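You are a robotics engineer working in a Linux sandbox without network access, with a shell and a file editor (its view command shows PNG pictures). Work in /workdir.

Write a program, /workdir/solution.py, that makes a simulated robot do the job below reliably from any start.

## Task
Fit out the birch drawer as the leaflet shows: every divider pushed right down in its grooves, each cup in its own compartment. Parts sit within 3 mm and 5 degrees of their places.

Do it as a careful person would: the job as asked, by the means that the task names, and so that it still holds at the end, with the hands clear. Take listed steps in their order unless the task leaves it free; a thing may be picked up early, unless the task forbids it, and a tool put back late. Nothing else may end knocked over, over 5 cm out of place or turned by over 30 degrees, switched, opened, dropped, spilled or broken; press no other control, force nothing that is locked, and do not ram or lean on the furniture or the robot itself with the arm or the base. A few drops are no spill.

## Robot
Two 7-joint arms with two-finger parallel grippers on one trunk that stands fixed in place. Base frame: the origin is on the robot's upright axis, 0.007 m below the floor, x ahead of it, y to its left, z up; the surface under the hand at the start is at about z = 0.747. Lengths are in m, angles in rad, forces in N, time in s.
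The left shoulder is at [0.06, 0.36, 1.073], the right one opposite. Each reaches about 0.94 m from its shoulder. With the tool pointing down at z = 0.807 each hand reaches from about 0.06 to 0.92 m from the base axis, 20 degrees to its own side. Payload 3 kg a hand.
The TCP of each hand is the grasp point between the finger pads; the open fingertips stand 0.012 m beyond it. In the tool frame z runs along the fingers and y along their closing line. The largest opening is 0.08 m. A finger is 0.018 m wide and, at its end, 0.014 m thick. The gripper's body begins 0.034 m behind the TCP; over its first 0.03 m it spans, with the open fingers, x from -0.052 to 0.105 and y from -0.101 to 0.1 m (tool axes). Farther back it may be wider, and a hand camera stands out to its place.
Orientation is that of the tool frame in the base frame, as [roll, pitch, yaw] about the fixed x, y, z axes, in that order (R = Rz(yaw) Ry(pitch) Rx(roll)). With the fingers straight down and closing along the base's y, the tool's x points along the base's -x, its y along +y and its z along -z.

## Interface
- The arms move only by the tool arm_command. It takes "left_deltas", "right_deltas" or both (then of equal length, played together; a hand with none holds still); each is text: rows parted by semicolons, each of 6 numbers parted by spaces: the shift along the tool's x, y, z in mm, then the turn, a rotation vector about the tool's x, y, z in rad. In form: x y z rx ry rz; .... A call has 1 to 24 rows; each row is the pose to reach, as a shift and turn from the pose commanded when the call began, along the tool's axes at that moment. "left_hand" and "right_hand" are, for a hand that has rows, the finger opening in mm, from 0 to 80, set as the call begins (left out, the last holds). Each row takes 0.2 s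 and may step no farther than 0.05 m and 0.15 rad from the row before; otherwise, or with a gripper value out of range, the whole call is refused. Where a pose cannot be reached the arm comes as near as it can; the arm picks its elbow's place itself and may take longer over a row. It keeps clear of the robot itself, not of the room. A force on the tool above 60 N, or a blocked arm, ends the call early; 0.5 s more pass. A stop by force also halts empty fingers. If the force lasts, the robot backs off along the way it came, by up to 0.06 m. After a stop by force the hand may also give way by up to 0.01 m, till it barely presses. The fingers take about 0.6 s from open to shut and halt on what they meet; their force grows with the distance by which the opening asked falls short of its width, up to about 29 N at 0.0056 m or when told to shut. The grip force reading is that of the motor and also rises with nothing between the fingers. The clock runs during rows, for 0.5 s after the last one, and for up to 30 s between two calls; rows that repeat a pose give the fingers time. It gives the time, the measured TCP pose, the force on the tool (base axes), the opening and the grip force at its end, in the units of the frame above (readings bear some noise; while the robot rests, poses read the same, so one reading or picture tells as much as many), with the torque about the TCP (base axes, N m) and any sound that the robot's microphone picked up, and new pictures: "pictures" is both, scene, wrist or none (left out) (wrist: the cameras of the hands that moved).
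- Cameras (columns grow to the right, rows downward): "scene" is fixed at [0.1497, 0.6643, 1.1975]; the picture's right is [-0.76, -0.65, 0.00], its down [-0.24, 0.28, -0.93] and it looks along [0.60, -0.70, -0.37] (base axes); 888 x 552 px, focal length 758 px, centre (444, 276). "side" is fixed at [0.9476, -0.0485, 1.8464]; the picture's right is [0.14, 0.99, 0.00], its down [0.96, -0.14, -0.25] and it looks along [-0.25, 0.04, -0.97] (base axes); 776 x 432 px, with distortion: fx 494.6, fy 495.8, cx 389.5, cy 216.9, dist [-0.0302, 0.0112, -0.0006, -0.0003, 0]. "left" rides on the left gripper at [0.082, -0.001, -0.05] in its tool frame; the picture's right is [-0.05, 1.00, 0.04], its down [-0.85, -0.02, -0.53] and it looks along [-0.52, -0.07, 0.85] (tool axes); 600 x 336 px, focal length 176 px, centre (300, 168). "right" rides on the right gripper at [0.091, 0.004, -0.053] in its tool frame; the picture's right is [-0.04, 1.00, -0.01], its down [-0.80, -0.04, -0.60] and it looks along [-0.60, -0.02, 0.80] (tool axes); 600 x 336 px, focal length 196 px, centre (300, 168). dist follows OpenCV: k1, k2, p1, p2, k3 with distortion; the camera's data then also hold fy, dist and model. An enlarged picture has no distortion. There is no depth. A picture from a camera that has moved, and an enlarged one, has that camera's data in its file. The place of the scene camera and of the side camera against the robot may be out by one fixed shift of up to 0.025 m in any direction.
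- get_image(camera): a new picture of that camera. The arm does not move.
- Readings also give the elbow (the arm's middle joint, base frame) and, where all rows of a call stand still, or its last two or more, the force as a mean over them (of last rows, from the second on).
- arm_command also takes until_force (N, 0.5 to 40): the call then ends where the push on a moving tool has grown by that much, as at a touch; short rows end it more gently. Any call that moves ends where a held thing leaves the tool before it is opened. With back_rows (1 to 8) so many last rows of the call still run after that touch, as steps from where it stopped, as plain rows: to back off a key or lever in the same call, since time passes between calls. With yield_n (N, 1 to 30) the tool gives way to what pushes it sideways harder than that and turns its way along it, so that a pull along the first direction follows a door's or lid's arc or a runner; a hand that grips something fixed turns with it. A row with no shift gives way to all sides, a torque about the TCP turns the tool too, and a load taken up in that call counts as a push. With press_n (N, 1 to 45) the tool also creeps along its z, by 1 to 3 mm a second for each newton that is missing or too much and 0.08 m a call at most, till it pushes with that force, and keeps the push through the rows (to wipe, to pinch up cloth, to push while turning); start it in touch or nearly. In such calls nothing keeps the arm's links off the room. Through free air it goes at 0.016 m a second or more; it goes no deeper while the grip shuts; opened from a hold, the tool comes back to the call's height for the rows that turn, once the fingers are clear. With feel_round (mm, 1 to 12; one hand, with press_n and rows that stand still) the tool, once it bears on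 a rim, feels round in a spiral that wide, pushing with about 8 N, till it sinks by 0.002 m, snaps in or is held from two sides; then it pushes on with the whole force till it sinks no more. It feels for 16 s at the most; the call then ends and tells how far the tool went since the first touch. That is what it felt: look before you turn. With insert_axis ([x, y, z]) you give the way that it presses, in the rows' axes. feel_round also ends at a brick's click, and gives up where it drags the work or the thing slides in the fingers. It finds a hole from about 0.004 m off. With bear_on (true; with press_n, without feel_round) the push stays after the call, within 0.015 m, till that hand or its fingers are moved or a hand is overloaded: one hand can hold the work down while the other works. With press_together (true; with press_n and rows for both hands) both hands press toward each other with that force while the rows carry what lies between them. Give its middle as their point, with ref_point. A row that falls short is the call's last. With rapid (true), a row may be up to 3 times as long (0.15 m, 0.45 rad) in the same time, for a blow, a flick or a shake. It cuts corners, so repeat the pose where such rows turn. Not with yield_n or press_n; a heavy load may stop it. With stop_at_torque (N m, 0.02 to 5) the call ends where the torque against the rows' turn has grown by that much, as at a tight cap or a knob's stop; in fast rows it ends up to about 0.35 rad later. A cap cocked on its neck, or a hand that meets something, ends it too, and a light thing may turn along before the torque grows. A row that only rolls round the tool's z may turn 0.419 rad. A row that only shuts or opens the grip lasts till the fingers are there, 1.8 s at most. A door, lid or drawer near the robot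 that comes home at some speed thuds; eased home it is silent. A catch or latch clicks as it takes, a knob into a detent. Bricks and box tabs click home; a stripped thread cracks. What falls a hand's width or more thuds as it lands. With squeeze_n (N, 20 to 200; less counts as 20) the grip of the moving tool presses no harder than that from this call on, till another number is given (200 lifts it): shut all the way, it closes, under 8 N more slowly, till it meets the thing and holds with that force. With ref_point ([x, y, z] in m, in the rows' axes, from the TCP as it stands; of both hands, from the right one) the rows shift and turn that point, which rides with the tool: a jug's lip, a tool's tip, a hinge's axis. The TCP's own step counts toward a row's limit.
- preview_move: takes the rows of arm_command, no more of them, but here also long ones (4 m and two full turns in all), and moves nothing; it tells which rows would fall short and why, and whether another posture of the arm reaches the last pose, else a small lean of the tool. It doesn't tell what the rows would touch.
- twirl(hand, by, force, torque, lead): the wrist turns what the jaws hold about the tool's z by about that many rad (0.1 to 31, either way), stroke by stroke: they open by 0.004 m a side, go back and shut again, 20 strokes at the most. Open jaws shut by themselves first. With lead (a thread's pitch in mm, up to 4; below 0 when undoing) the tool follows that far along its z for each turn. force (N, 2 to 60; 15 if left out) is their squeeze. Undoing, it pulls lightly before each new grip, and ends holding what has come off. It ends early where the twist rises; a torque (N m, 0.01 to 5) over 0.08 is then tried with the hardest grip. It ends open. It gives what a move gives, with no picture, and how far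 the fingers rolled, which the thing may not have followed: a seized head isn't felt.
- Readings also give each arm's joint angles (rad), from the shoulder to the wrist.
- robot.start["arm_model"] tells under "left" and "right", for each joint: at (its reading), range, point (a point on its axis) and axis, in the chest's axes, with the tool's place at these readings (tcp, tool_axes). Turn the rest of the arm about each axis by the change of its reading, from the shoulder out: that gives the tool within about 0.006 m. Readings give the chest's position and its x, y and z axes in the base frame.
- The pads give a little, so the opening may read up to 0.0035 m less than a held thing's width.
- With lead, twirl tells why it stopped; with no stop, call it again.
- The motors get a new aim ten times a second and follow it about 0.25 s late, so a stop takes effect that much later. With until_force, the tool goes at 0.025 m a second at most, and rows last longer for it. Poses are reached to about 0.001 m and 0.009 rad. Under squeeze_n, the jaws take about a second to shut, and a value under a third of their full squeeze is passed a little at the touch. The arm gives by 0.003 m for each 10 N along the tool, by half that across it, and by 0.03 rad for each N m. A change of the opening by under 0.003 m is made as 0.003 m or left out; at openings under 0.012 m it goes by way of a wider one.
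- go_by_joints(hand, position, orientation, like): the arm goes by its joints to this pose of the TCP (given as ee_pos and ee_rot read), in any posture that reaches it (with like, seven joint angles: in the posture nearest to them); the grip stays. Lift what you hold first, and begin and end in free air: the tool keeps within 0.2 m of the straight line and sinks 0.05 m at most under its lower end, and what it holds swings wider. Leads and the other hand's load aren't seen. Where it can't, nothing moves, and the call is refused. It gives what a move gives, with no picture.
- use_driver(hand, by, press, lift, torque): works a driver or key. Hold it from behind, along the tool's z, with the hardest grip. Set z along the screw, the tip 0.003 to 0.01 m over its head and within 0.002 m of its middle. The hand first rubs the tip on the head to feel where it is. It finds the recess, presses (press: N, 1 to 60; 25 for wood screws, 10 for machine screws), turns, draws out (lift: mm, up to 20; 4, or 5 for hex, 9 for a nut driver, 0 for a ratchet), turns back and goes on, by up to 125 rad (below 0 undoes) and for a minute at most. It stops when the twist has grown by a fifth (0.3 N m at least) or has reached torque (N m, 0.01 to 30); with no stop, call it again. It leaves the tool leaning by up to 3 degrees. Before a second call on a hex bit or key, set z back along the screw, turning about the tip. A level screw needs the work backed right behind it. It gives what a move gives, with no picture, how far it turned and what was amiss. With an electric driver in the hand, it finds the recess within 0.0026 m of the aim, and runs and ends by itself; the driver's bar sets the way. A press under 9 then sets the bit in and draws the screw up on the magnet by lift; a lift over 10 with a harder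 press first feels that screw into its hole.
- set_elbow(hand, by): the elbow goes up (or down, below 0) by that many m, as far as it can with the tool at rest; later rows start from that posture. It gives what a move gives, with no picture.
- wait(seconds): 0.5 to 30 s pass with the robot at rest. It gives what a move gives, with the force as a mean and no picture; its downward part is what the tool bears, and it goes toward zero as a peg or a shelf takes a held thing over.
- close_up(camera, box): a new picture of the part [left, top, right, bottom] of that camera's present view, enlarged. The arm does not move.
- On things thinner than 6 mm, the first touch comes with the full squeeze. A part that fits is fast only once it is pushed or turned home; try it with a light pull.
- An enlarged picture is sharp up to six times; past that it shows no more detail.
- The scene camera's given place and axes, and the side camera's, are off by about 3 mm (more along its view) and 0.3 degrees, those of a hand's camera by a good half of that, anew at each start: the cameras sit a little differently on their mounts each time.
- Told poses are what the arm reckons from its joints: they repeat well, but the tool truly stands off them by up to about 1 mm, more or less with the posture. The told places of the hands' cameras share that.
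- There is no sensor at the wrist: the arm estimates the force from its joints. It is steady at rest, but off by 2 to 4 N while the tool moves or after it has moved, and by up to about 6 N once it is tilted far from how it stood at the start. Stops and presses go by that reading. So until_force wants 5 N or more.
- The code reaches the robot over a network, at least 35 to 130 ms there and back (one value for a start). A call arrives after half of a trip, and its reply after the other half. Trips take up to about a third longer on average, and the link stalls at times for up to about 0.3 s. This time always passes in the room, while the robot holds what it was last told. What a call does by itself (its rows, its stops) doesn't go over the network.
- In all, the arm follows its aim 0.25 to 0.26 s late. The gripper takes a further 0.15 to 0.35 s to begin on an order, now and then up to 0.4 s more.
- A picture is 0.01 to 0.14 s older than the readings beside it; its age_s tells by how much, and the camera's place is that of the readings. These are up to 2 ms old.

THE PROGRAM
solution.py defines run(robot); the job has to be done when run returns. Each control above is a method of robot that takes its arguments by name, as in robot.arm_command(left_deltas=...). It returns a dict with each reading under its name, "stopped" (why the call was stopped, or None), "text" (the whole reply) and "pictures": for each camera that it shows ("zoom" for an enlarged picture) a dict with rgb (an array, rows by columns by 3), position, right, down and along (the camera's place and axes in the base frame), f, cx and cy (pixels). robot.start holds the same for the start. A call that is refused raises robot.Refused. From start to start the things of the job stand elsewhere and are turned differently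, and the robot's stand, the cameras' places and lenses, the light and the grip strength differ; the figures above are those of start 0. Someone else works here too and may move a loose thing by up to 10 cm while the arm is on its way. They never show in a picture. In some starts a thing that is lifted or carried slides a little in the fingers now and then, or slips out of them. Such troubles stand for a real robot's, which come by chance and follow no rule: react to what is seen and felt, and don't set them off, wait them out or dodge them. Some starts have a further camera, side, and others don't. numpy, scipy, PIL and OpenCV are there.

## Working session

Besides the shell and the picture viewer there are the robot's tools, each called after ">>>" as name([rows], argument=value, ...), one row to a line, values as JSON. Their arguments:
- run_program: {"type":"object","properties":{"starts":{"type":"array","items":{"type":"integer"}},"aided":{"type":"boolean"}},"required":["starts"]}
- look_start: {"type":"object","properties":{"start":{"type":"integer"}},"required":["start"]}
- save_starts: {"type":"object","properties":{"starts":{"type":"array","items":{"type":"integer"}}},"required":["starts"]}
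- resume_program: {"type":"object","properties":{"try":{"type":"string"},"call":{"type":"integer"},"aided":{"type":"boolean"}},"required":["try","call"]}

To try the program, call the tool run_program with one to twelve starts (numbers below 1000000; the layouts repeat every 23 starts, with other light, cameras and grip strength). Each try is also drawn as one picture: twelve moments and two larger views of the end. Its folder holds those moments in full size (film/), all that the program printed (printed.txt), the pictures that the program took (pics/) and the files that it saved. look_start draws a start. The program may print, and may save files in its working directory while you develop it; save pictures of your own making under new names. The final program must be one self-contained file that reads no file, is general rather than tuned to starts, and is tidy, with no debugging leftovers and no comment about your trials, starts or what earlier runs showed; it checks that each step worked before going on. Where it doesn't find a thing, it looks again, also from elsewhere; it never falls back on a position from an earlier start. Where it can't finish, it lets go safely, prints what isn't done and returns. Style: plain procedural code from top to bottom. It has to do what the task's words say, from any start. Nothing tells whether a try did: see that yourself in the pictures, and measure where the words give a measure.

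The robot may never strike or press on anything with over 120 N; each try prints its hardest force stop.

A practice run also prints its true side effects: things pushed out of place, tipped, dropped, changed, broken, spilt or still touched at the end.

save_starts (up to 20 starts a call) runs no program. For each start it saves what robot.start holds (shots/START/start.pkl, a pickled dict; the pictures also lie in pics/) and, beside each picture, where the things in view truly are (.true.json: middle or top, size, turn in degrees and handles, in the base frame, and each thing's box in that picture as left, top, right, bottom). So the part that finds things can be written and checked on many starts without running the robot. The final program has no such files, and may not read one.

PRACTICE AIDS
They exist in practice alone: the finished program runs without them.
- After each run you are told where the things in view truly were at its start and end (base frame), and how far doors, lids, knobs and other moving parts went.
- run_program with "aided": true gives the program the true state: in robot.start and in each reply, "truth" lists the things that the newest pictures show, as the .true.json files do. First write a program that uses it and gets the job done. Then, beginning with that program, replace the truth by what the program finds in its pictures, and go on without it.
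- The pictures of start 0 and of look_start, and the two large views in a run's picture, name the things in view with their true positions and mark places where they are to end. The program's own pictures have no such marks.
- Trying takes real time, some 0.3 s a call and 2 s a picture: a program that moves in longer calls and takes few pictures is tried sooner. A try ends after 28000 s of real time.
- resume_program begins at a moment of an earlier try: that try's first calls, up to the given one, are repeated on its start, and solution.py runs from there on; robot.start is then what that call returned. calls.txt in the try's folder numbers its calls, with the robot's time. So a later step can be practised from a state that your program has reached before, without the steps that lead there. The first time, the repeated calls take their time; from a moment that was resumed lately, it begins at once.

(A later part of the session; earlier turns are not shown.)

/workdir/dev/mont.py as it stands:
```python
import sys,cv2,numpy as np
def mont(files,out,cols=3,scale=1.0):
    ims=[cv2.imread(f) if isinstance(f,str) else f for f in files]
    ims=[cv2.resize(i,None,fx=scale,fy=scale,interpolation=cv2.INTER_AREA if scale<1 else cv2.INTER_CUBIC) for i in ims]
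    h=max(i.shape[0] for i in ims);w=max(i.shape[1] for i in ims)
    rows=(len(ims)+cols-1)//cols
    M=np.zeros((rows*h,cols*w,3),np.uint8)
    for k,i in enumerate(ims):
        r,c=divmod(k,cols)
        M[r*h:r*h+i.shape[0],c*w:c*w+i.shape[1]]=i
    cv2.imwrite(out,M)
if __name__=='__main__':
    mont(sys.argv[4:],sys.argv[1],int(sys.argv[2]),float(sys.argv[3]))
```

>>> run_program(starts=[0,1,2,3,4,5,6,7,8,9,10,11], aided=true)

```text
start 0: the program ran to its end; ended at 7 s after 9 calls; force stops 0; side effects: none; picture: runs/003_start0/film.png
truly, at the start (base frame, m): birch drawer middle [0.682, 0.014, 0.775], turned -88.0 degrees; long drawer rail middle [0.849, 0.003, 0.773], turned 94.0 degrees; grooved divider middle [0.729, 0.385, 0.773], turned -169.0 degrees; grooved divider middle [0.737, 0.344, 0.773], turned -169.0 degrees; grooved divider middle [0.745, 0.303, 0.773], turned -169.0 degrees; grooved divider middle [0.753, 0.262, 0.773], turned -169.0 degrees; short divider middle [0.554, -0.254, 0.773], turned -101.0 degrees; short divider middle [0.592, -0.261, 0.773], turned -101.0 degrees; short divider middle [0.63, -0.269, 0.773], turned -101.0 degrees; short divider middle [0.668, -0.276, 0.773], turned -101.0 degrees; short divider middle [0.707, -0.284, 0.773], turned -101.0 degrees; short divider middle [0.745, -0.291, 0.773], turned -101.0 degrees; short divider middle [0.783, -0.298, 0.773], turned -101.0 degrees; white organizer cup middle [0.654, -0.386, 0.776], turned -106.0 degrees; blue organizer cup middle [0.944, -0.441, 0.776], turned -52.0 degrees; red organizer cup middle [0.798, -0.437, 0.776], turned -105.0 degrees
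truly, at the end (base frame, m): birch drawer middle [0.682, 0.014, 0.775], turned -88.0 degrees; long drawer rail middle [0.849, 0.003, 0.773], turned 94.0 degrees; grooved divider middle [0.729, 0.385, 0.773], turned -169.0 degrees; grooved divider middle [0.737, 0.344, 0.773], turned -169.0 degrees; grooved divider middle [0.745, 0.303, 0.773], turned -169.0 degrees; grooved divider middle [0.753, 0.262, 0.773], turned -169.0 degrees; short divider middle [0.554, -0.254, 0.773], turned -101.0 degrees; short divider middle [0.592, -0.261, 0.773], turned -101.0 degrees; short divider middle [0.63, -0.269, 0.773], turned -101.0 degrees; short divider middle [0.668, -0.276, 0.773], turned -101.0 degrees; short divider middle [0.707, -0.284, 0.773], turned -101.0 degrees; short divider middle [0.745, -0.291, 0.773], turned -101.0 degrees; short divider middle [0.783, -0.298, 0.773], turned -101.0 degrees; white organizer cup middle [0.654, -0.386, 0.776], turned -106.0 degrees; blue organizer cup middle [0.944, -0.441, 0.776], turned -52.0 degrees; red organizer cup middle [0.798, -0.437, 0.776], turned -105.0 degrees

start 1: the program ran to its end; ended at 7 s after 9 calls; force stops 0; side effects: none; picture: runs/003_start1/film.png
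truly, at the start (base frame, m): birch drawer middle [0.692, -0.081, 0.772], turned -101.0 degrees; long drawer rail middle [0.9, -0.136, 0.77], turned 90.0 degrees; grooved divider middle [0.757, 0.333, 0.77], turned 165.0 degrees; grooved divider middle [0.745, 0.286, 0.77], turned 165.0 degrees; grooved divider middle [0.732, 0.239, 0.77], turned 165.0 degrees; grooved divider middle [0.719, 0.192, 0.77], turned 165.0 degrees; short divider middle [0.538, -0.353, 0.77], turned -100.0 degrees; short divider middle [0.585, -0.344, 0.77], turned -101.0 degrees; short divider middle [0.629, -0.353, 0.77], turned -101.0 degrees; short divider middle [0.674, -0.362, 0.77], turned -101.0 degrees; short divider middle [0.718, -0.371, 0.77], turned -101.0 degrees; short divider middle [0.759, -0.393, 0.77], turned -101.0 degrees; short divider middle [0.807, -0.389, 0.77], turned -101.0 degrees; white organizer cup middle [0.885, -0.509, 0.773], turned -124.0 degrees; blue organizer cup middle [0.756, -0.498, 0.773], turned -47.0 degrees; red organizer cup middle [0.638, -0.481, 0.773], turned -141.0 degrees
truly, at the end (base frame, m): birch drawer middle [0.692, -0.081, 0.772], turned -101.0 degrees; long drawer rail middle [0.9, -0.136, 0.77], turned 90.0 degrees; grooved divider middle [0.757, 0.333, 0.77], turned 165.0 degrees; grooved divider middle [0.745, 0.286, 0.77], turned 165.0 degrees; grooved divider middle [0.732, 0.239, 0.77], turned 165.0 degrees; grooved divider middle [0.719, 0.192, 0.77], turned 165.0 degrees; short divider middle [0.538, -0.353, 0.77], turned -100.0 degrees; short divider middle [0.585, -0.344, 0.77], turned -101.0 degrees; short divider middle [0.629, -0.353, 0.77], turned -101.0 degrees; short divider middle [0.674, -0.362, 0.77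], turned -101.0 degrees; short divider middle [0.718, -0.371, 0.77], turned -101.0 degrees; short divider middle [0.759, -0.393, 0.77], turned -101.0 degrees; short divider middle [0.807, -0.389, 0.77], turned -101.0 degrees; white organizer cup middle [0.885, -0.509, 0.773], turned -124.0 degrees; blue organizer cup middle [0.756, -0.498, 0.773], turned -47.0 degrees; red organizer cup middle [0.638, -0.481, 0.773], turned -141.0 degrees

start 2: the program ran to its end; ended at 8 s after 9 calls; force stops 0; side effects: none; picture: runs/003_start2/film.png
truly, at the start (base frame, m): birch drawer middle [0.63, -0.035, 0.775], turned -91.0 degrees; long drawer rail middle [0.873, 0.006, 0.773], turned 88.0 degrees; grooved divider middle [0.705, 0.36, 0.773], turned 155.0 degrees; grooved divider middle [0.686, 0.319, 0.773], turned 155.0 degrees; grooved divider middle [0.668, 0.278, 0.773], turned -25.0 degrees; grooved divider middle [0.649, 0.237, 0.773], turned -25.0 degrees; short divider middle [0.551, -0.33, 0.773], turned -94.0 degrees; short divider middle [0.593, -0.333, 0.773], turned -94.0 degrees; short divider middle [0.634, -0.34, 0.773], turned -94.0 degrees; short divider middle [0.677, -0.338, 0.773], turned -94.0 degrees; short divider middle [0.719, -0.34, 0.773], turned -94.0 degrees; short divider middle [0.761, -0.337, 0.773], turned -94.0 degrees; short divider middle [0.803, -0.346, 0.773], turned -94.0 degrees; white organizer cup middle [0.648, -0.429, 0.775], turned -104.0 degrees; blue organizer cup middle [0.731, -0.498, 0.775], turned 107.0 degrees; red organizer cup middle [0.862, -0.449, 0.775], turned -101.0 degrees
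truly, at the end (base frame, m): birch drawer middle [0.63, -0.035, 0.775], turned -91.0 degrees; long drawer rail middle [0.873, 0.006, 0.773], turned 88.0 degrees; grooved divider middle [0.705, 0.36, 0.773], turned 155.0 degrees; grooved divider middle [0.686, 0.319, 0.773], turned 155.0 degrees; grooved divider middle [0.668, 0.278, 0.773], turned -25.0 degrees; grooved divider middle [0.649, 0.237, 0.773], turned -25.0 degrees; short divider middle [0.551, -0.33, 0.773], turned -94.0 degrees; short divider middle [0.593, -0.333, 0.773], turned -94.0 degrees; short divider middle [0.634, -0.34, 0.773], turned -94.0 degrees; short divider middle [0.677, -0.338, 0.773], turned -94.0 degrees; short divider middle [0.719, -0.34, 0.773], turned -94.0 degrees; short divider middle [0.761, -0.337, 0.773], turned -94.0 degrees; short divider middle [0.803, -0.346, 0.773], turned -94.0 degrees; white organizer cup middle [0.648, -0.429, 0.775], turned -104.0 degrees; blue organizer cup middle [0.731, -0.498, 0.775], turned 107.0 degrees; red organizer cup middle [0.862, -0.449, 0.775], turned -101.0 degrees

start 3: the program ran to its end; ended at 9 s after 9 calls; force stops 0; side effects: none; picture: runs/003_start3/film.png
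truly, at the start (base frame, m): birch drawer middle [0.667, -0.056, 0.765], turned 89.0 degrees; long drawer rail middle [0.86, 0.047, 0.763], turned 93.0 degrees; grooved divider middle [0.653, 0.315, 0.763], turned 178.0 degrees; grooved divider middle [0.652, 0.272, 0.763], turned 178.0 degrees; grooved divider middle [0.651, 0.228, 0.763], turned 178.0 degrees; grooved divider middle [0.649, 0.185, 0.763], turned 178.0 degrees; short divider middle [0.531, -0.316, 0.763], turned -92.0 degrees; short divider middle [0.573, -0.31, 0.763], turned -92.0 degrees; short divider middle [0.614, -0.303, 0.763], turned -92.0 degrees; short divider middle [0.653, -0.313, 0.763], turned -92.0 degrees; short divider middle [0.694, -0.315, 0.763], turned -92.0 degrees; short divider middle [0.735, -0.323, 0.763], turned -91.0 degrees; short divider middle [0.775, -0.318, 0.763], turned -92.0 degrees; white organizer cup middle [0.765, -0.447, 0.766], turned -123.0 degrees; blue organizer cup middle [0.891, -0.329, 0.766], turned 24.0 degrees; red organizer cup middle [0.604, -0.437, 0.766], turned -91.0 degrees
truly, at the end (base frame, m): birch drawer middle [0.667, -0.056, 0.765], turned 89.0 degrees; long drawer rail middle [0.86, 0.047, 0.763], turned 93.0 degrees; grooved divider middle [0.653, 0.315, 0.763], turned 178.0 degrees; grooved divider middle [0.652, 0.272, 0.763], turned 178.0 degrees; grooved divider middle [0.651, 0.228, 0.763], turned 178.0 degrees; grooved divider middle [0.649, 0.185, 0.763], turned 178.0 degrees; short divider middle [0.531, -0.316, 0.763], turned -92.0 degrees; short divider middle [0.573, -0.31, 0.763], turned -92.0 degrees; short divider middle [0.614, -0.303, 0.763], turned -92.0 degrees; short divider middle [0.653, -0.313, 0.763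], turned -92.0 degrees; short divider middle [0.694, -0.315, 0.763], turned -92.0 degrees; short divider middle [0.735, -0.323, 0.763], turned -91.0 degrees; short divider middle [0.775, -0.318, 0.763], turned -92.0 degrees; white organizer cup middle [0.765, -0.447, 0.766], turned -123.0 degrees; blue organizer cup middle [0.891, -0.329, 0.766], turned 24.0 degrees; red organizer cup middle [0.604, -0.437, 0.766], turned -91.0 degrees

start 4: the program ran to its end; ended at 9 s after 9 calls; force stops 0; side effects: none; picture: runs/003_start4/film.png
truly, at the start (base frame, m): birch drawer middle [0.668, -0.221, 0.768], turned -94.0 degrees; long drawer rail middle [0.856, -0.26, 0.766], turned 81.0 degrees; grooved divider middle [0.848, 0.181, 0.766], turned 154.0 degrees; grooved divider middle [0.829, 0.14, 0.766], turned 154.0 degrees; grooved divider middle [0.816, 0.097, 0.766], turned 155.0 degrees; grooved divider middle [0.79, 0.059, 0.766], turned 154.0 degrees; short divider middle [0.536, -0.476, 0.766], turned -104.0 degrees; short divider middle [0.578, -0.479, 0.766], turned -102.0 degrees; short divider middle [0.617, -0.496, 0.766], turned -104.0 degrees; short divider middle [0.658, -0.507, 0.766], turned -104.0 degrees; short divider middle [0.699, -0.517, 0.766], turned -104.0 degrees; short divider middle [0.739, -0.528, 0.766], turned -104.0 degrees; short divider middle [0.779, -0.541, 0.766], turned -106.0 degrees; white organizer cup middle [0.842, -0.599, 0.769], turned -78.0 degrees; blue organizer cup middle [0.646, -0.656, 0.769], turned -162.0 degrees; red organizer cup middle [0.516, -0.569, 0.769], turned -23.0 degrees
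truly, at the end (base frame, m): birch drawer middle [0.668, -0.221, 0.768], turned -94.0 degrees; long drawer rail middle [0.856, -0.26, 0.766], turned 81.0 degrees; grooved divider middle [0.848, 0.181, 0.766], turned 154.0 degrees; grooved divider middle [0.829, 0.14, 0.766], turned 154.0 degrees; grooved divider middle [0.816, 0.097, 0.766], turned 155.0 degrees; grooved divider middle [0.79, 0.059, 0.766], turned 154.0 degrees; short divider middle [0.536, -0.476, 0.766], turned -104.0 degrees; short divider middle [0.578, -0.479, 0.766], turned -102.0 degrees; short divider middle [0.617, -0.496, 0.766], turned -104.0 degrees; short divider middle [0.658, -0.507, 0.766], turned -104.0 degrees; short divider middle [0.699, -0.517, 0.766], turned -104.0 degrees; short divider middle [0.739, -0.528, 0.766], turned -104.0 degrees; short divider middle [0.779, -0.541, 0.766], turned -106.0 degrees; white organizer cup middle [0.842, -0.599, 0.769], turned -78.0 degrees; blue organizer cup middle [0.646, -0.656, 0.769], turned -162.0 degrees; red organizer cup middle [0.516, -0.569, 0.769], turned -23.0 degrees

start 5: the program ran to its end; ended at 7 s after 9 calls; force stops 0; side effects: none; picture: runs/003_start5/film.png
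truly, at the start (base frame, m): birch drawer middle [0.7, -0.107, 0.773], turned -95.0 degrees; long drawer rail middle [0.871, -0.131, 0.771], turned 88.0 degrees; grooved divider middle [0.792, 0.325, 0.771], turned 156.0 degrees; grooved divider middle [0.782, 0.284, 0.771], turned 156.0 degrees; grooved divider middle [0.764, 0.246, 0.771], turned 156.0 degrees; grooved divider middle [0.747, 0.207, 0.771], turned 156.0 degrees; short divider middle [0.578, -0.351, 0.771], turned -95.0 degrees; short divider middle [0.617, -0.355, 0.771], turned -95.0 degrees; short divider middle [0.657, -0.368, 0.771], turned -95.0 degrees; short divider middle [0.696, -0.362, 0.771], turned -95.0 degrees; short divider middle [0.735, -0.365, 0.771], turned -95.0 degrees; short divider middle [0.774, -0.369, 0.771], turned -95.0 degrees; short divider middle [0.813, -0.373, 0.771], turned -95.0 degrees; white organizer cup middle [0.568, -0.466, 0.773], turned -83.0 degrees; blue organizer cup middle [0.85, -0.571, 0.773], turned -155.0 degrees; red organizer cup middle [0.741, -0.49, 0.773], turned -115.0 degrees
truly, at the end (base frame, m): birch drawer middle [0.7, -0.107, 0.773], turned -95.0 degrees; long drawer rail middle [0.871, -0.131, 0.771], turned 88.0 degrees; grooved divider middle [0.792, 0.325, 0.771], turned 156.0 degrees; grooved divider middle [0.782, 0.284, 0.771], turned 156.0 degrees; grooved divider middle [0.764, 0.246, 0.771], turned 156.0 degrees; grooved divider middle [0.747, 0.207, 0.771], turned 156.0 degrees; short divider middle [0.578, -0.351, 0.771], turned -95.0 degrees; short divider middle [0.617, -0.355, 0.771], turned -95.0 degrees; short divider middle [0.657, -0.368, 0.771], turned -95.0 degrees; short divider middle [0.696, -0.362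, 0.771], turned -95.0 degrees; short divider middle [0.735, -0.365, 0.771], turned -95.0 degrees; short divider middle [0.774, -0.369, 0.771], turned -95.0 degrees; short divider middle [0.813, -0.373, 0.771], turned -95.0 degrees; white organizer cup middle [0.568, -0.466, 0.773], turned -83.0 degrees; blue organizer cup middle [0.85, -0.571, 0.773], turned -155.0 degrees; red organizer cup middle [0.741, -0.49, 0.773], turned -115.0 degrees

start 6: the program ran to its end; ended at 7 s after 9 calls; force stops 0; side effects: none; picture: runs/003_start6/film.png
truly, at the start (base frame, m): birch drawer middle [0.617, 0.023, 0.775], turned -87.0 degrees; long drawer rail middle [0.84, -0.038, 0.773], turned 100.0 degrees; grooved divider middle [0.718, 0.416, 0.773], turned 138.0 degrees; grooved divider middle [0.698, 0.373, 0.773], turned 139.0 degrees; grooved divider middle [0.657, 0.349, 0.773], turned 138.0 degrees; grooved divider middle [0.627, 0.315, 0.773], turned 138.0 degrees; short divider middle [0.532, -0.289, 0.773], turned -93.0 degrees; short divider middle [0.574, -0.291, 0.773], turned -93.0 degrees; short divider middle [0.616, -0.293, 0.773], turned -93.0 degrees; short divider middle [0.658, -0.295, 0.773], turned -93.0 degrees; short divider middle [0.7, -0.297, 0.773], turned -93.0 degrees; short divider middle [0.743, -0.299, 0.773], turned -93.0 degrees; short divider middle [0.785, -0.301, 0.773], turned -93.0 degrees; white organizer cup middle [0.752, -0.402, 0.775], turned -91.0 degrees; blue organizer cup middle [0.622, -0.419, 0.775], turned 13.0 degrees; red organizer cup middle [0.912, -0.404, 0.775], turned -82.0 degrees
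truly, at the end (base frame, m): birch drawer middle [0.617, 0.023, 0.775], turned -87.0 degrees; long drawer rail middle [0.84, -0.038, 0.773], turned 100.0 degrees; grooved divider middle [0.718, 0.416, 0.773], turned 138.0 degrees; grooved divider middle [0.698, 0.373, 0.773], turned 139.0 degrees; grooved divider middle [0.657, 0.349, 0.773], turned 138.0 degrees; grooved divider middle [0.627, 0.315, 0.773], turned 138.0 degrees; short divider middle [0.532, -0.289, 0.773], turned -93.0 degrees; short divider middle [0.574, -0.291, 0.773], turned -93.0 degrees; short divider middle [0.616, -0.293, 0.773], turned -93.0 degrees; short divider middle [0.658, -0.295, 0.773], turned -93.0 degrees; short divider middle [0.7, -0.297, 0.773], turned -93.0 degrees; short divider middle [0.743, -0.299, 0.773], turned -93.0 degrees; short divider middle [0.785, -0.301, 0.773], turned -93.0 degrees; white organizer cup middle [0.752, -0.402, 0.775], turned -91.0 degrees; blue organizer cup middle [0.622, -0.419, 0.775], turned 13.0 degrees; red organizer cup middle [0.912, -0.404, 0.775], turned -82.0 degrees

start 7: the program ran to its end; ended at 7 s after 9 calls; force stops 0; side effects: none; picture: runs/003_start7/film.png
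truly, at the start (base frame, m): birch drawer middle [0.644, 0.011, 0.779], turned 100.0 degrees; long drawer rail middle [0.88, -0.02, 0.777], turned 84.0 degrees; grooved divider middle [0.738, 0.433, 0.777], turned 164.0 degrees; grooved divider middle [0.726, 0.392, 0.777], turned 164.0 degrees; grooved divider middle [0.714, 0.35, 0.777], turned 164.0 degrees; grooved divider middle [0.703, 0.308, 0.777], turned 164.0 degrees; short divider middle [0.606, -0.283, 0.777], turned -91.0 degrees; short divider middle [0.646, -0.284, 0.777], turned -91.0 degrees; short divider middle [0.687, -0.284, 0.777], turned -91.0 degrees; short divider middle [0.727, -0.285, 0.777], turned -91.0 degrees; short divider middle [0.767, -0.292, 0.777], turned -93.0 degrees; short divider middle [0.807, -0.286, 0.777], turned -91.0 degrees; short divider middle [0.848, -0.287, 0.777], turned -91.0 degrees; white organizer cup middle [0.783, -0.445, 0.779], turned -82.0 degrees; blue organizer cup middle [0.509, -0.278, 0.779], turned 130.0 degrees; red organizer cup middle [0.92, -0.357, 0.779], turned -57.0 degrees
truly, at the end (base frame, m): birch drawer middle [0.644, 0.011, 0.779], turned 100.0 degrees; long drawer rail middle [0.88, -0.02, 0.777], turned 84.0 degrees; grooved divider middle [0.738, 0.433, 0.777], turned 164.0 degrees; grooved divider middle [0.726, 0.392, 0.777], turned 164.0 degrees; grooved divider middle [0.714, 0.35, 0.777], turned 164.0 degrees; grooved divider middle [0.703, 0.308, 0.777], turned 164.0 degrees; short divider middle [0.606, -0.283, 0.777], turned -91.0 degrees; short divider middle [0.646, -0.284, 0.777], turned -91.0 degrees; short divider middle [0.687, -0.284, 0.777], turned -91.0 degrees; short divider middle [0.727, -0.285, 0.777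], turned -91.0 degrees; short divider middle [0.767, -0.292, 0.777], turned -93.0 degrees; short divider middle [0.807, -0.286, 0.777], turned -91.0 degrees; short divider middle [0.848, -0.287, 0.777], turned -91.0 degrees; white organizer cup middle [0.783, -0.445, 0.779], turned -82.0 degrees; blue organizer cup middle [0.509, -0.278, 0.779], turned 130.0 degrees; red organizer cup middle [0.92, -0.357, 0.779], turned -57.0 degrees

start 8: the program ran to its end; ended at 9 s after 9 calls; force stops 0; side effects: none; picture: runs/003_start8/film.png
truly, at the start (base frame, m): birch drawer middle [0.666, -0.002, 0.774], turned -98.0 degrees; long drawer rail middle [0.887, -0.006, 0.772], turned 79.0 degrees; grooved divider middle [0.833, 0.423, 0.772], turned 163.0 degrees; grooved divider middle [0.819, 0.377, 0.772], turned 163.0 degrees; grooved divider middle [0.804, 0.331, 0.772], turned 163.0 degrees; grooved divider middle [0.79, 0.285, 0.772], turned 163.0 degrees; short divider middle [0.568, -0.271, 0.772], turned -99.0 degrees; short divider middle [0.612, -0.277, 0.772], turned -99.0 degrees; short divider middle [0.657, -0.284, 0.772], turned -99.0 degrees; short divider middle [0.699, -0.298, 0.772], turned -99.0 degrees; short divider middle [0.745, -0.297, 0.772], turned -99.0 degrees; short divider middle [0.788, -0.314, 0.772], turned -97.0 degrees; short divider middle [0.834, -0.314, 0.772], turned -97.0 degrees; white organizer cup middle [0.942, -0.386, 0.774], turned -118.0 degrees; blue organizer cup middle [0.732, -0.391, 0.774], turned -128.0 degrees; red organizer cup middle [0.567, -0.411, 0.774], turned 6.0 degrees
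truly, at the end (base frame, m): birch drawer middle [0.666, -0.002, 0.774], turned -98.0 degrees; long drawer rail middle [0.887, -0.006, 0.772], turned 79.0 degrees; grooved divider middle [0.833, 0.423, 0.772], turned 163.0 degrees; grooved divider middle [0.819, 0.377, 0.772], turned 163.0 degrees; grooved divider middle [0.804, 0.331, 0.772], turned 163.0 degrees; grooved divider middle [0.79, 0.285, 0.772], turned 163.0 degrees; short divider middle [0.568, -0.271, 0.772], turned -99.0 degrees; short divider middle [0.612, -0.277, 0.772], turned -99.0 degrees; short divider middle [0.657, -0.284, 0.772], turned -99.0 degrees; short divider middle [0.699, -0.298, 0.772], turned -99.0 degrees; short divider middle [0.745, -0.297, 0.772], turned -99.0 degrees; short divider middle [0.788, -0.314, 0.772], turned -97.0 degrees; short divider middle [0.834, -0.314, 0.772], turned -97.0 degrees; white organizer cup middle [0.942, -0.386, 0.774], turned -118.0 degrees; blue organizer cup middle [0.732, -0.391, 0.774], turned -128.0 degrees; red organizer cup middle [0.567, -0.411, 0.774], turned 6.0 degrees

start 9: the program ran to its end; ended at 9 s after 9 calls; force stops 0; side effects: none; picture: runs/003_start9/film.png
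truly, at the start (base frame, m): birch drawer middle [0.666, -0.055, 0.777], turned -90.0 degrees; long drawer rail middle [0.878, -0.012, 0.775], turned 94.0 degrees; grooved divider middle [0.679, 0.34, 0.775], turned 142.0 degrees; grooved divider middle [0.65, 0.303, 0.775], turned 142.0 degrees; grooved divider middle [0.621, 0.266, 0.775], turned 142.0 degrees; grooved divider middle [0.592, 0.23, 0.775], turned 142.0 degrees; short divider middle [0.58, -0.34, 0.775], turned -90.0 degrees; short divider middle [0.624, -0.34, 0.775], turned -90.0 degrees; short divider middle [0.668, -0.339, 0.775], turned -90.0 degrees; short divider middle [0.711, -0.339, 0.775], turned -90.0 degrees; short divider middle [0.756, -0.347, 0.775], turned -90.0 degrees; short divider middle [0.798, -0.338, 0.775], turned -90.0 degrees; short divider middle [0.842, -0.338, 0.775], turned -90.0 degrees; white organizer cup middle [0.745, -0.435, 0.778], turned -93.0 degrees; blue organizer cup middle [0.637, -0.476, 0.778], turned -40.0 degrees; red organizer cup middle [0.955, -0.438, 0.778], turned -64.0 degrees
truly, at the end (base frame, m): birch drawer middle [0.666, -0.055, 0.777], turned -90.0 degrees; long drawer rail middle [0.878, -0.012, 0.775], turned 94.0 degrees; grooved divider middle [0.679, 0.34, 0.775], turned 142.0 degrees; grooved divider middle [0.65, 0.303, 0.775], turned 142.0 degrees; grooved divider middle [0.621, 0.266, 0.775], turned 142.0 degrees; grooved divider middle [0.592, 0.23, 0.775], turned 142.0 degrees; short divider middle [0.58, -0.34, 0.775], turned -90.0 degrees; short divider middle [0.624, -0.34, 0.775], turned -90.0 degrees; short divider middle [0.668, -0.339, 0.775], turned -90.0 degrees; short divider middle [0.711, -0.339, 0.775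], turned -90.0 degrees; short divider middle [0.756, -0.347, 0.775], turned -90.0 degrees; short divider middle [0.798, -0.338, 0.775], turned -90.0 degrees; short divider middle [0.842, -0.338, 0.775], turned -90.0 degrees; white organizer cup middle [0.745, -0.435, 0.778], turned -93.0 degrees; blue organizer cup middle [0.637, -0.476, 0.778], turned -40.0 degrees; red organizer cup middle [0.955, -0.438, 0.778], turned -64.0 degrees

start 10: the program ran to its end; ended at 7 s after 9 calls; force stops 0; side effects: none; picture: runs/003_start10/film.png
truly, at the start (base frame, m): birch drawer middle [0.646, -0.02, 0.763], turned -95.0 degrees; long drawer rail middle [0.874, 0.018, 0.761], turned 95.0 degrees; grooved divider middle [0.713, 0.383, 0.761], turned 179.0 degrees; grooved divider middle [0.712, 0.337, 0.761], turned 179.0 degrees; grooved divider middle [0.711, 0.292, 0.761], turned 179.0 degrees; grooved divider middle [0.711, 0.247, 0.761], turned 179.0 degrees; short divider middle [0.44, -0.302, 0.761], turned -94.0 degrees; short divider middle [0.482, -0.305, 0.761], turned -94.0 degrees; short divider middle [0.524, -0.301, 0.761], turned -93.0 degrees; short divider middle [0.566, -0.31, 0.761], turned -94.0 degrees; short divider middle [0.608, -0.319, 0.761], turned -92.0 degrees; short divider middle [0.651, -0.316, 0.761], turned -94.0 degrees; short divider middle [0.693, -0.319, 0.761], turned -94.0 degrees; white organizer cup middle [0.785, -0.329, 0.764], turned -82.0 degrees; blue organizer cup middle [0.788, -0.405, 0.764], turned -5.0 degrees; red organizer cup middle [0.679, -0.471, 0.764], turned -61.0 degrees
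truly, at the end (base frame, m): birch drawer middle [0.646, -0.02, 0.763], turned -95.0 degrees; long drawer rail middle [0.874, 0.018, 0.761], turned 95.0 degrees; grooved divider middle [0.713, 0.383, 0.761], turned 179.0 degrees; grooved divider middle [0.712, 0.337, 0.761], turned 179.0 degrees; grooved divider middle [0.711, 0.292, 0.761], turned 179.0 degrees; grooved divider middle [0.711, 0.247, 0.761], turned 179.0 degrees; short divider middle [0.44, -0.302, 0.761], turned -94.0 degrees; short divider middle [0.482, -0.305, 0.761], turned -94.0 degrees; short divider middle [0.524, -0.301, 0.761], turned -93.0 degrees; short divider middle [0.566, -0.31, 0.761], turned -94.0 degrees; short divider middle [0.608, -0.319, 0.761], turned -92.0 degrees; short divider middle [0.651, -0.316, 0.761], turned -94.0 degrees; short divider middle [0.693, -0.319, 0.761], turned -94.0 degrees; white organizer cup middle [0.785, -0.329, 0.764], turned -82.0 degrees; blue organizer cup middle [0.788, -0.405, 0.764], turned -5.0 degrees; red organizer cup middle [0.679, -0.471, 0.764], turned -61.0 degrees

start 11: the program ran to its end; ended at 7 s after 9 calls; force stops 0; side effects: none; picture: runs/003_start11/film.png
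truly, at the start (base frame, m): birch drawer middle [0.706, 0.026, 0.779], turned -96.0 degrees; long drawer rail middle [0.913, 0.08, 0.777], turned 77.0 degrees; grooved divider middle [0.693, 0.471, 0.777], turned 173.0 degrees; grooved divider middle [0.687, 0.424, 0.777], turned 173.0 degrees; grooved divider middle [0.681, 0.376, 0.777], turned 173.0 degrees; grooved divider middle [0.675, 0.329, 0.777], turned 173.0 degrees; short divider middle [0.579, -0.249, 0.777], turned -95.0 degrees; short divider middle [0.622, -0.256, 0.777], turned -94.0 degrees; short divider middle [0.668, -0.257, 0.777], turned -95.0 degrees; short divider middle [0.712, -0.261, 0.777], turned -95.0 degrees; short divider middle [0.757, -0.265, 0.777], turned -95.0 degrees; short divider middle [0.801, -0.28, 0.777], turned -96.0 degrees; short divider middle [0.846, -0.273, 0.777], turned -95.0 degrees; white organizer cup middle [0.868, -0.378, 0.78], turned -92.0 degrees; blue organizer cup middle [0.712, -0.382, 0.78], turned -167.0 degrees; red organizer cup middle [0.632, -0.348, 0.78], turned -102.0 degrees
truly, at the end (base frame, m): birch drawer middle [0.706, 0.026, 0.779], turned -96.0 degrees; long drawer rail middle [0.913, 0.08, 0.777], turned 77.0 degrees; grooved divider middle [0.693, 0.471, 0.777], turned 173.0 degrees; grooved divider middle [0.687, 0.424, 0.777], turned 173.0 degrees; grooved divider middle [0.681, 0.376, 0.777], turned 173.0 degrees; grooved divider middle [0.675, 0.329, 0.777], turned 173.0 degrees; short divider middle [0.579, -0.249, 0.777], turned -95.0 degrees; short divider middle [0.622, -0.256, 0.777], turned -94.0 degrees; short divider middle [0.668, -0.257, 0.777], turned -95.0 degrees; short divider middle [0.712, -0.261, 0.777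], turned -95.0 degrees; short divider middle [0.757, -0.265, 0.777], turned -95.0 degrees; short divider middle [0.801, -0.28, 0.777], turned -96.0 degrees; short divider middle [0.846, -0.273, 0.777], turned -95.0 degrees; white organizer cup middle [0.868, -0.378, 0.78], turned -92.0 degrees; blue organizer cup middle [0.712, -0.382, 0.78], turned -167.0 degrees; red organizer cup middle [0.632, -0.348, 0.78], turned -102.0 degrees
```

```bash
cd /workdir && python3 -c "
import sys; sys.path.insert(0,'dev')
from mont import *
mont([cv2.imread(f'runs/003_start{i}/pics/009_zoom.png')[::-1,::-1] for i in range(12)],'dev/m.png',3,1.0)
"
```

```text
[ WARN:0@0.007] global loadsave.cpp:275 findDecoder imread_('runs/003_start0/pics/009_zoom.png'): can't open/read file: check file path/integrity
Traceback (most recent call last):
  File "<string>", line 4, in <module>
    mont([cv2.imread(f'runs/003_start{i}/pics/009_zoom.png')[::-1,::-1] for i in range(12)],'dev/m.png',3,1.0)
          ~~~~~~~~~~~~~~~~~~~~~~~~~~~~~~~~~~~~~~~~~~~~~~~~~~^^^^^^^^^^^
TypeError: 'NoneType' object is not subscriptable
```

View /workdir/dev/m.png

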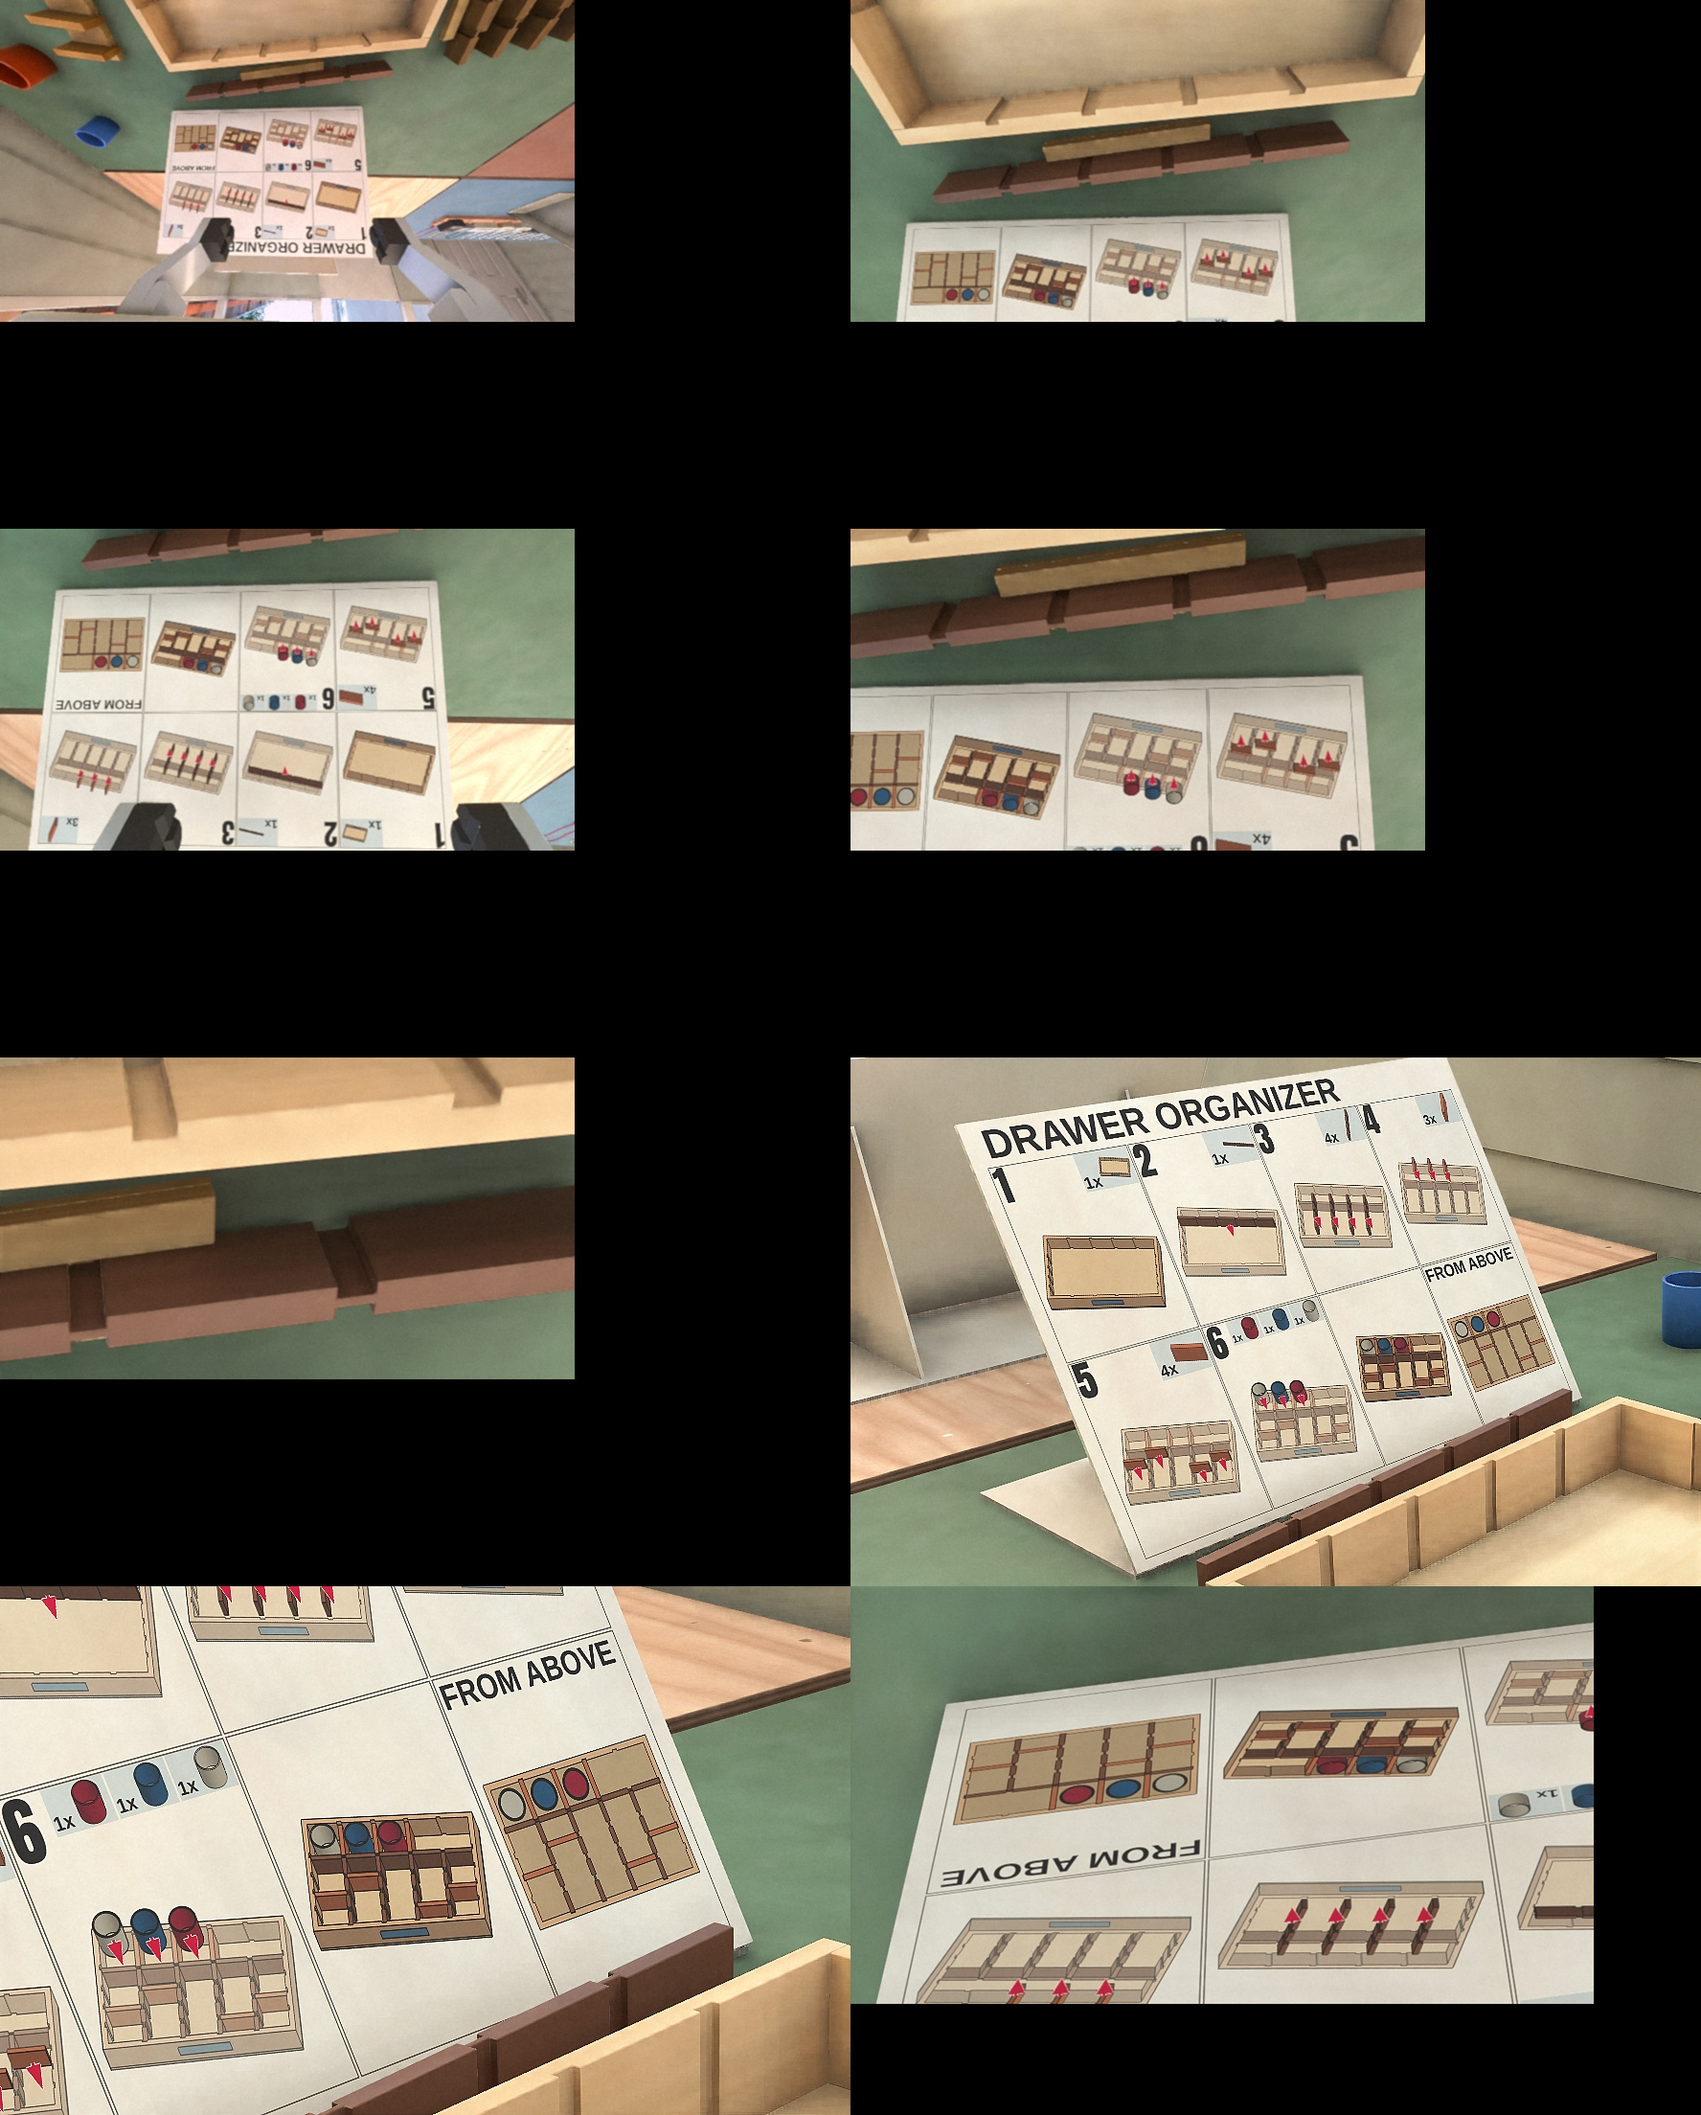

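```bash
cd /workdir && ls runs/003_start0/pics runs/003_start11/pics runs/003_start11; cat runs/003_start0/calls.txt | cut -c1-150
```

```text
runs/003_start0/pics:
000_left.json
000_left.png
000_right.json
000_right.png
000_scene.json
000_scene.png
000_side.json
000_side.png
004_left.json
004_left.png
005_right.json
005_right.png
009_left.json
009_left.png
010_zoom.json
010_zoom.png

runs/003_start11:
calls.txt
film
film.png
pics
printed.txt
solution.py

runs/003_start11/pics:
000_left.json
000_left.png
000_right.json
000_right.png
000_scene.json
000_scene.png
000_side.json
000_side.png
004_left.json
004_left.png
005_right.json
005_right.png
009_left.json
009_left.png
010_zoom.json
010_zoom.png
1 1.2 s arm_command
2 2.4 s arm_command
3 3.5 s wait
4 3.6 s get_image
5 3.8 s get_image
6 5.9 s arm_command
7 7.0 s wait
8 7.1 s get_image
9 7.2 s close_up
```

```bash
cd /workdir && python3 -c "
import sys; sys.path.insert(0,'dev')
from mont import *
mont([cv2.imread(f'runs/003_start{i}/pics/010_zoom.png')[::-1,::-1] for i in range(12)],'dev/m.png',3,1.0)
"
```

```text
(no output)
```

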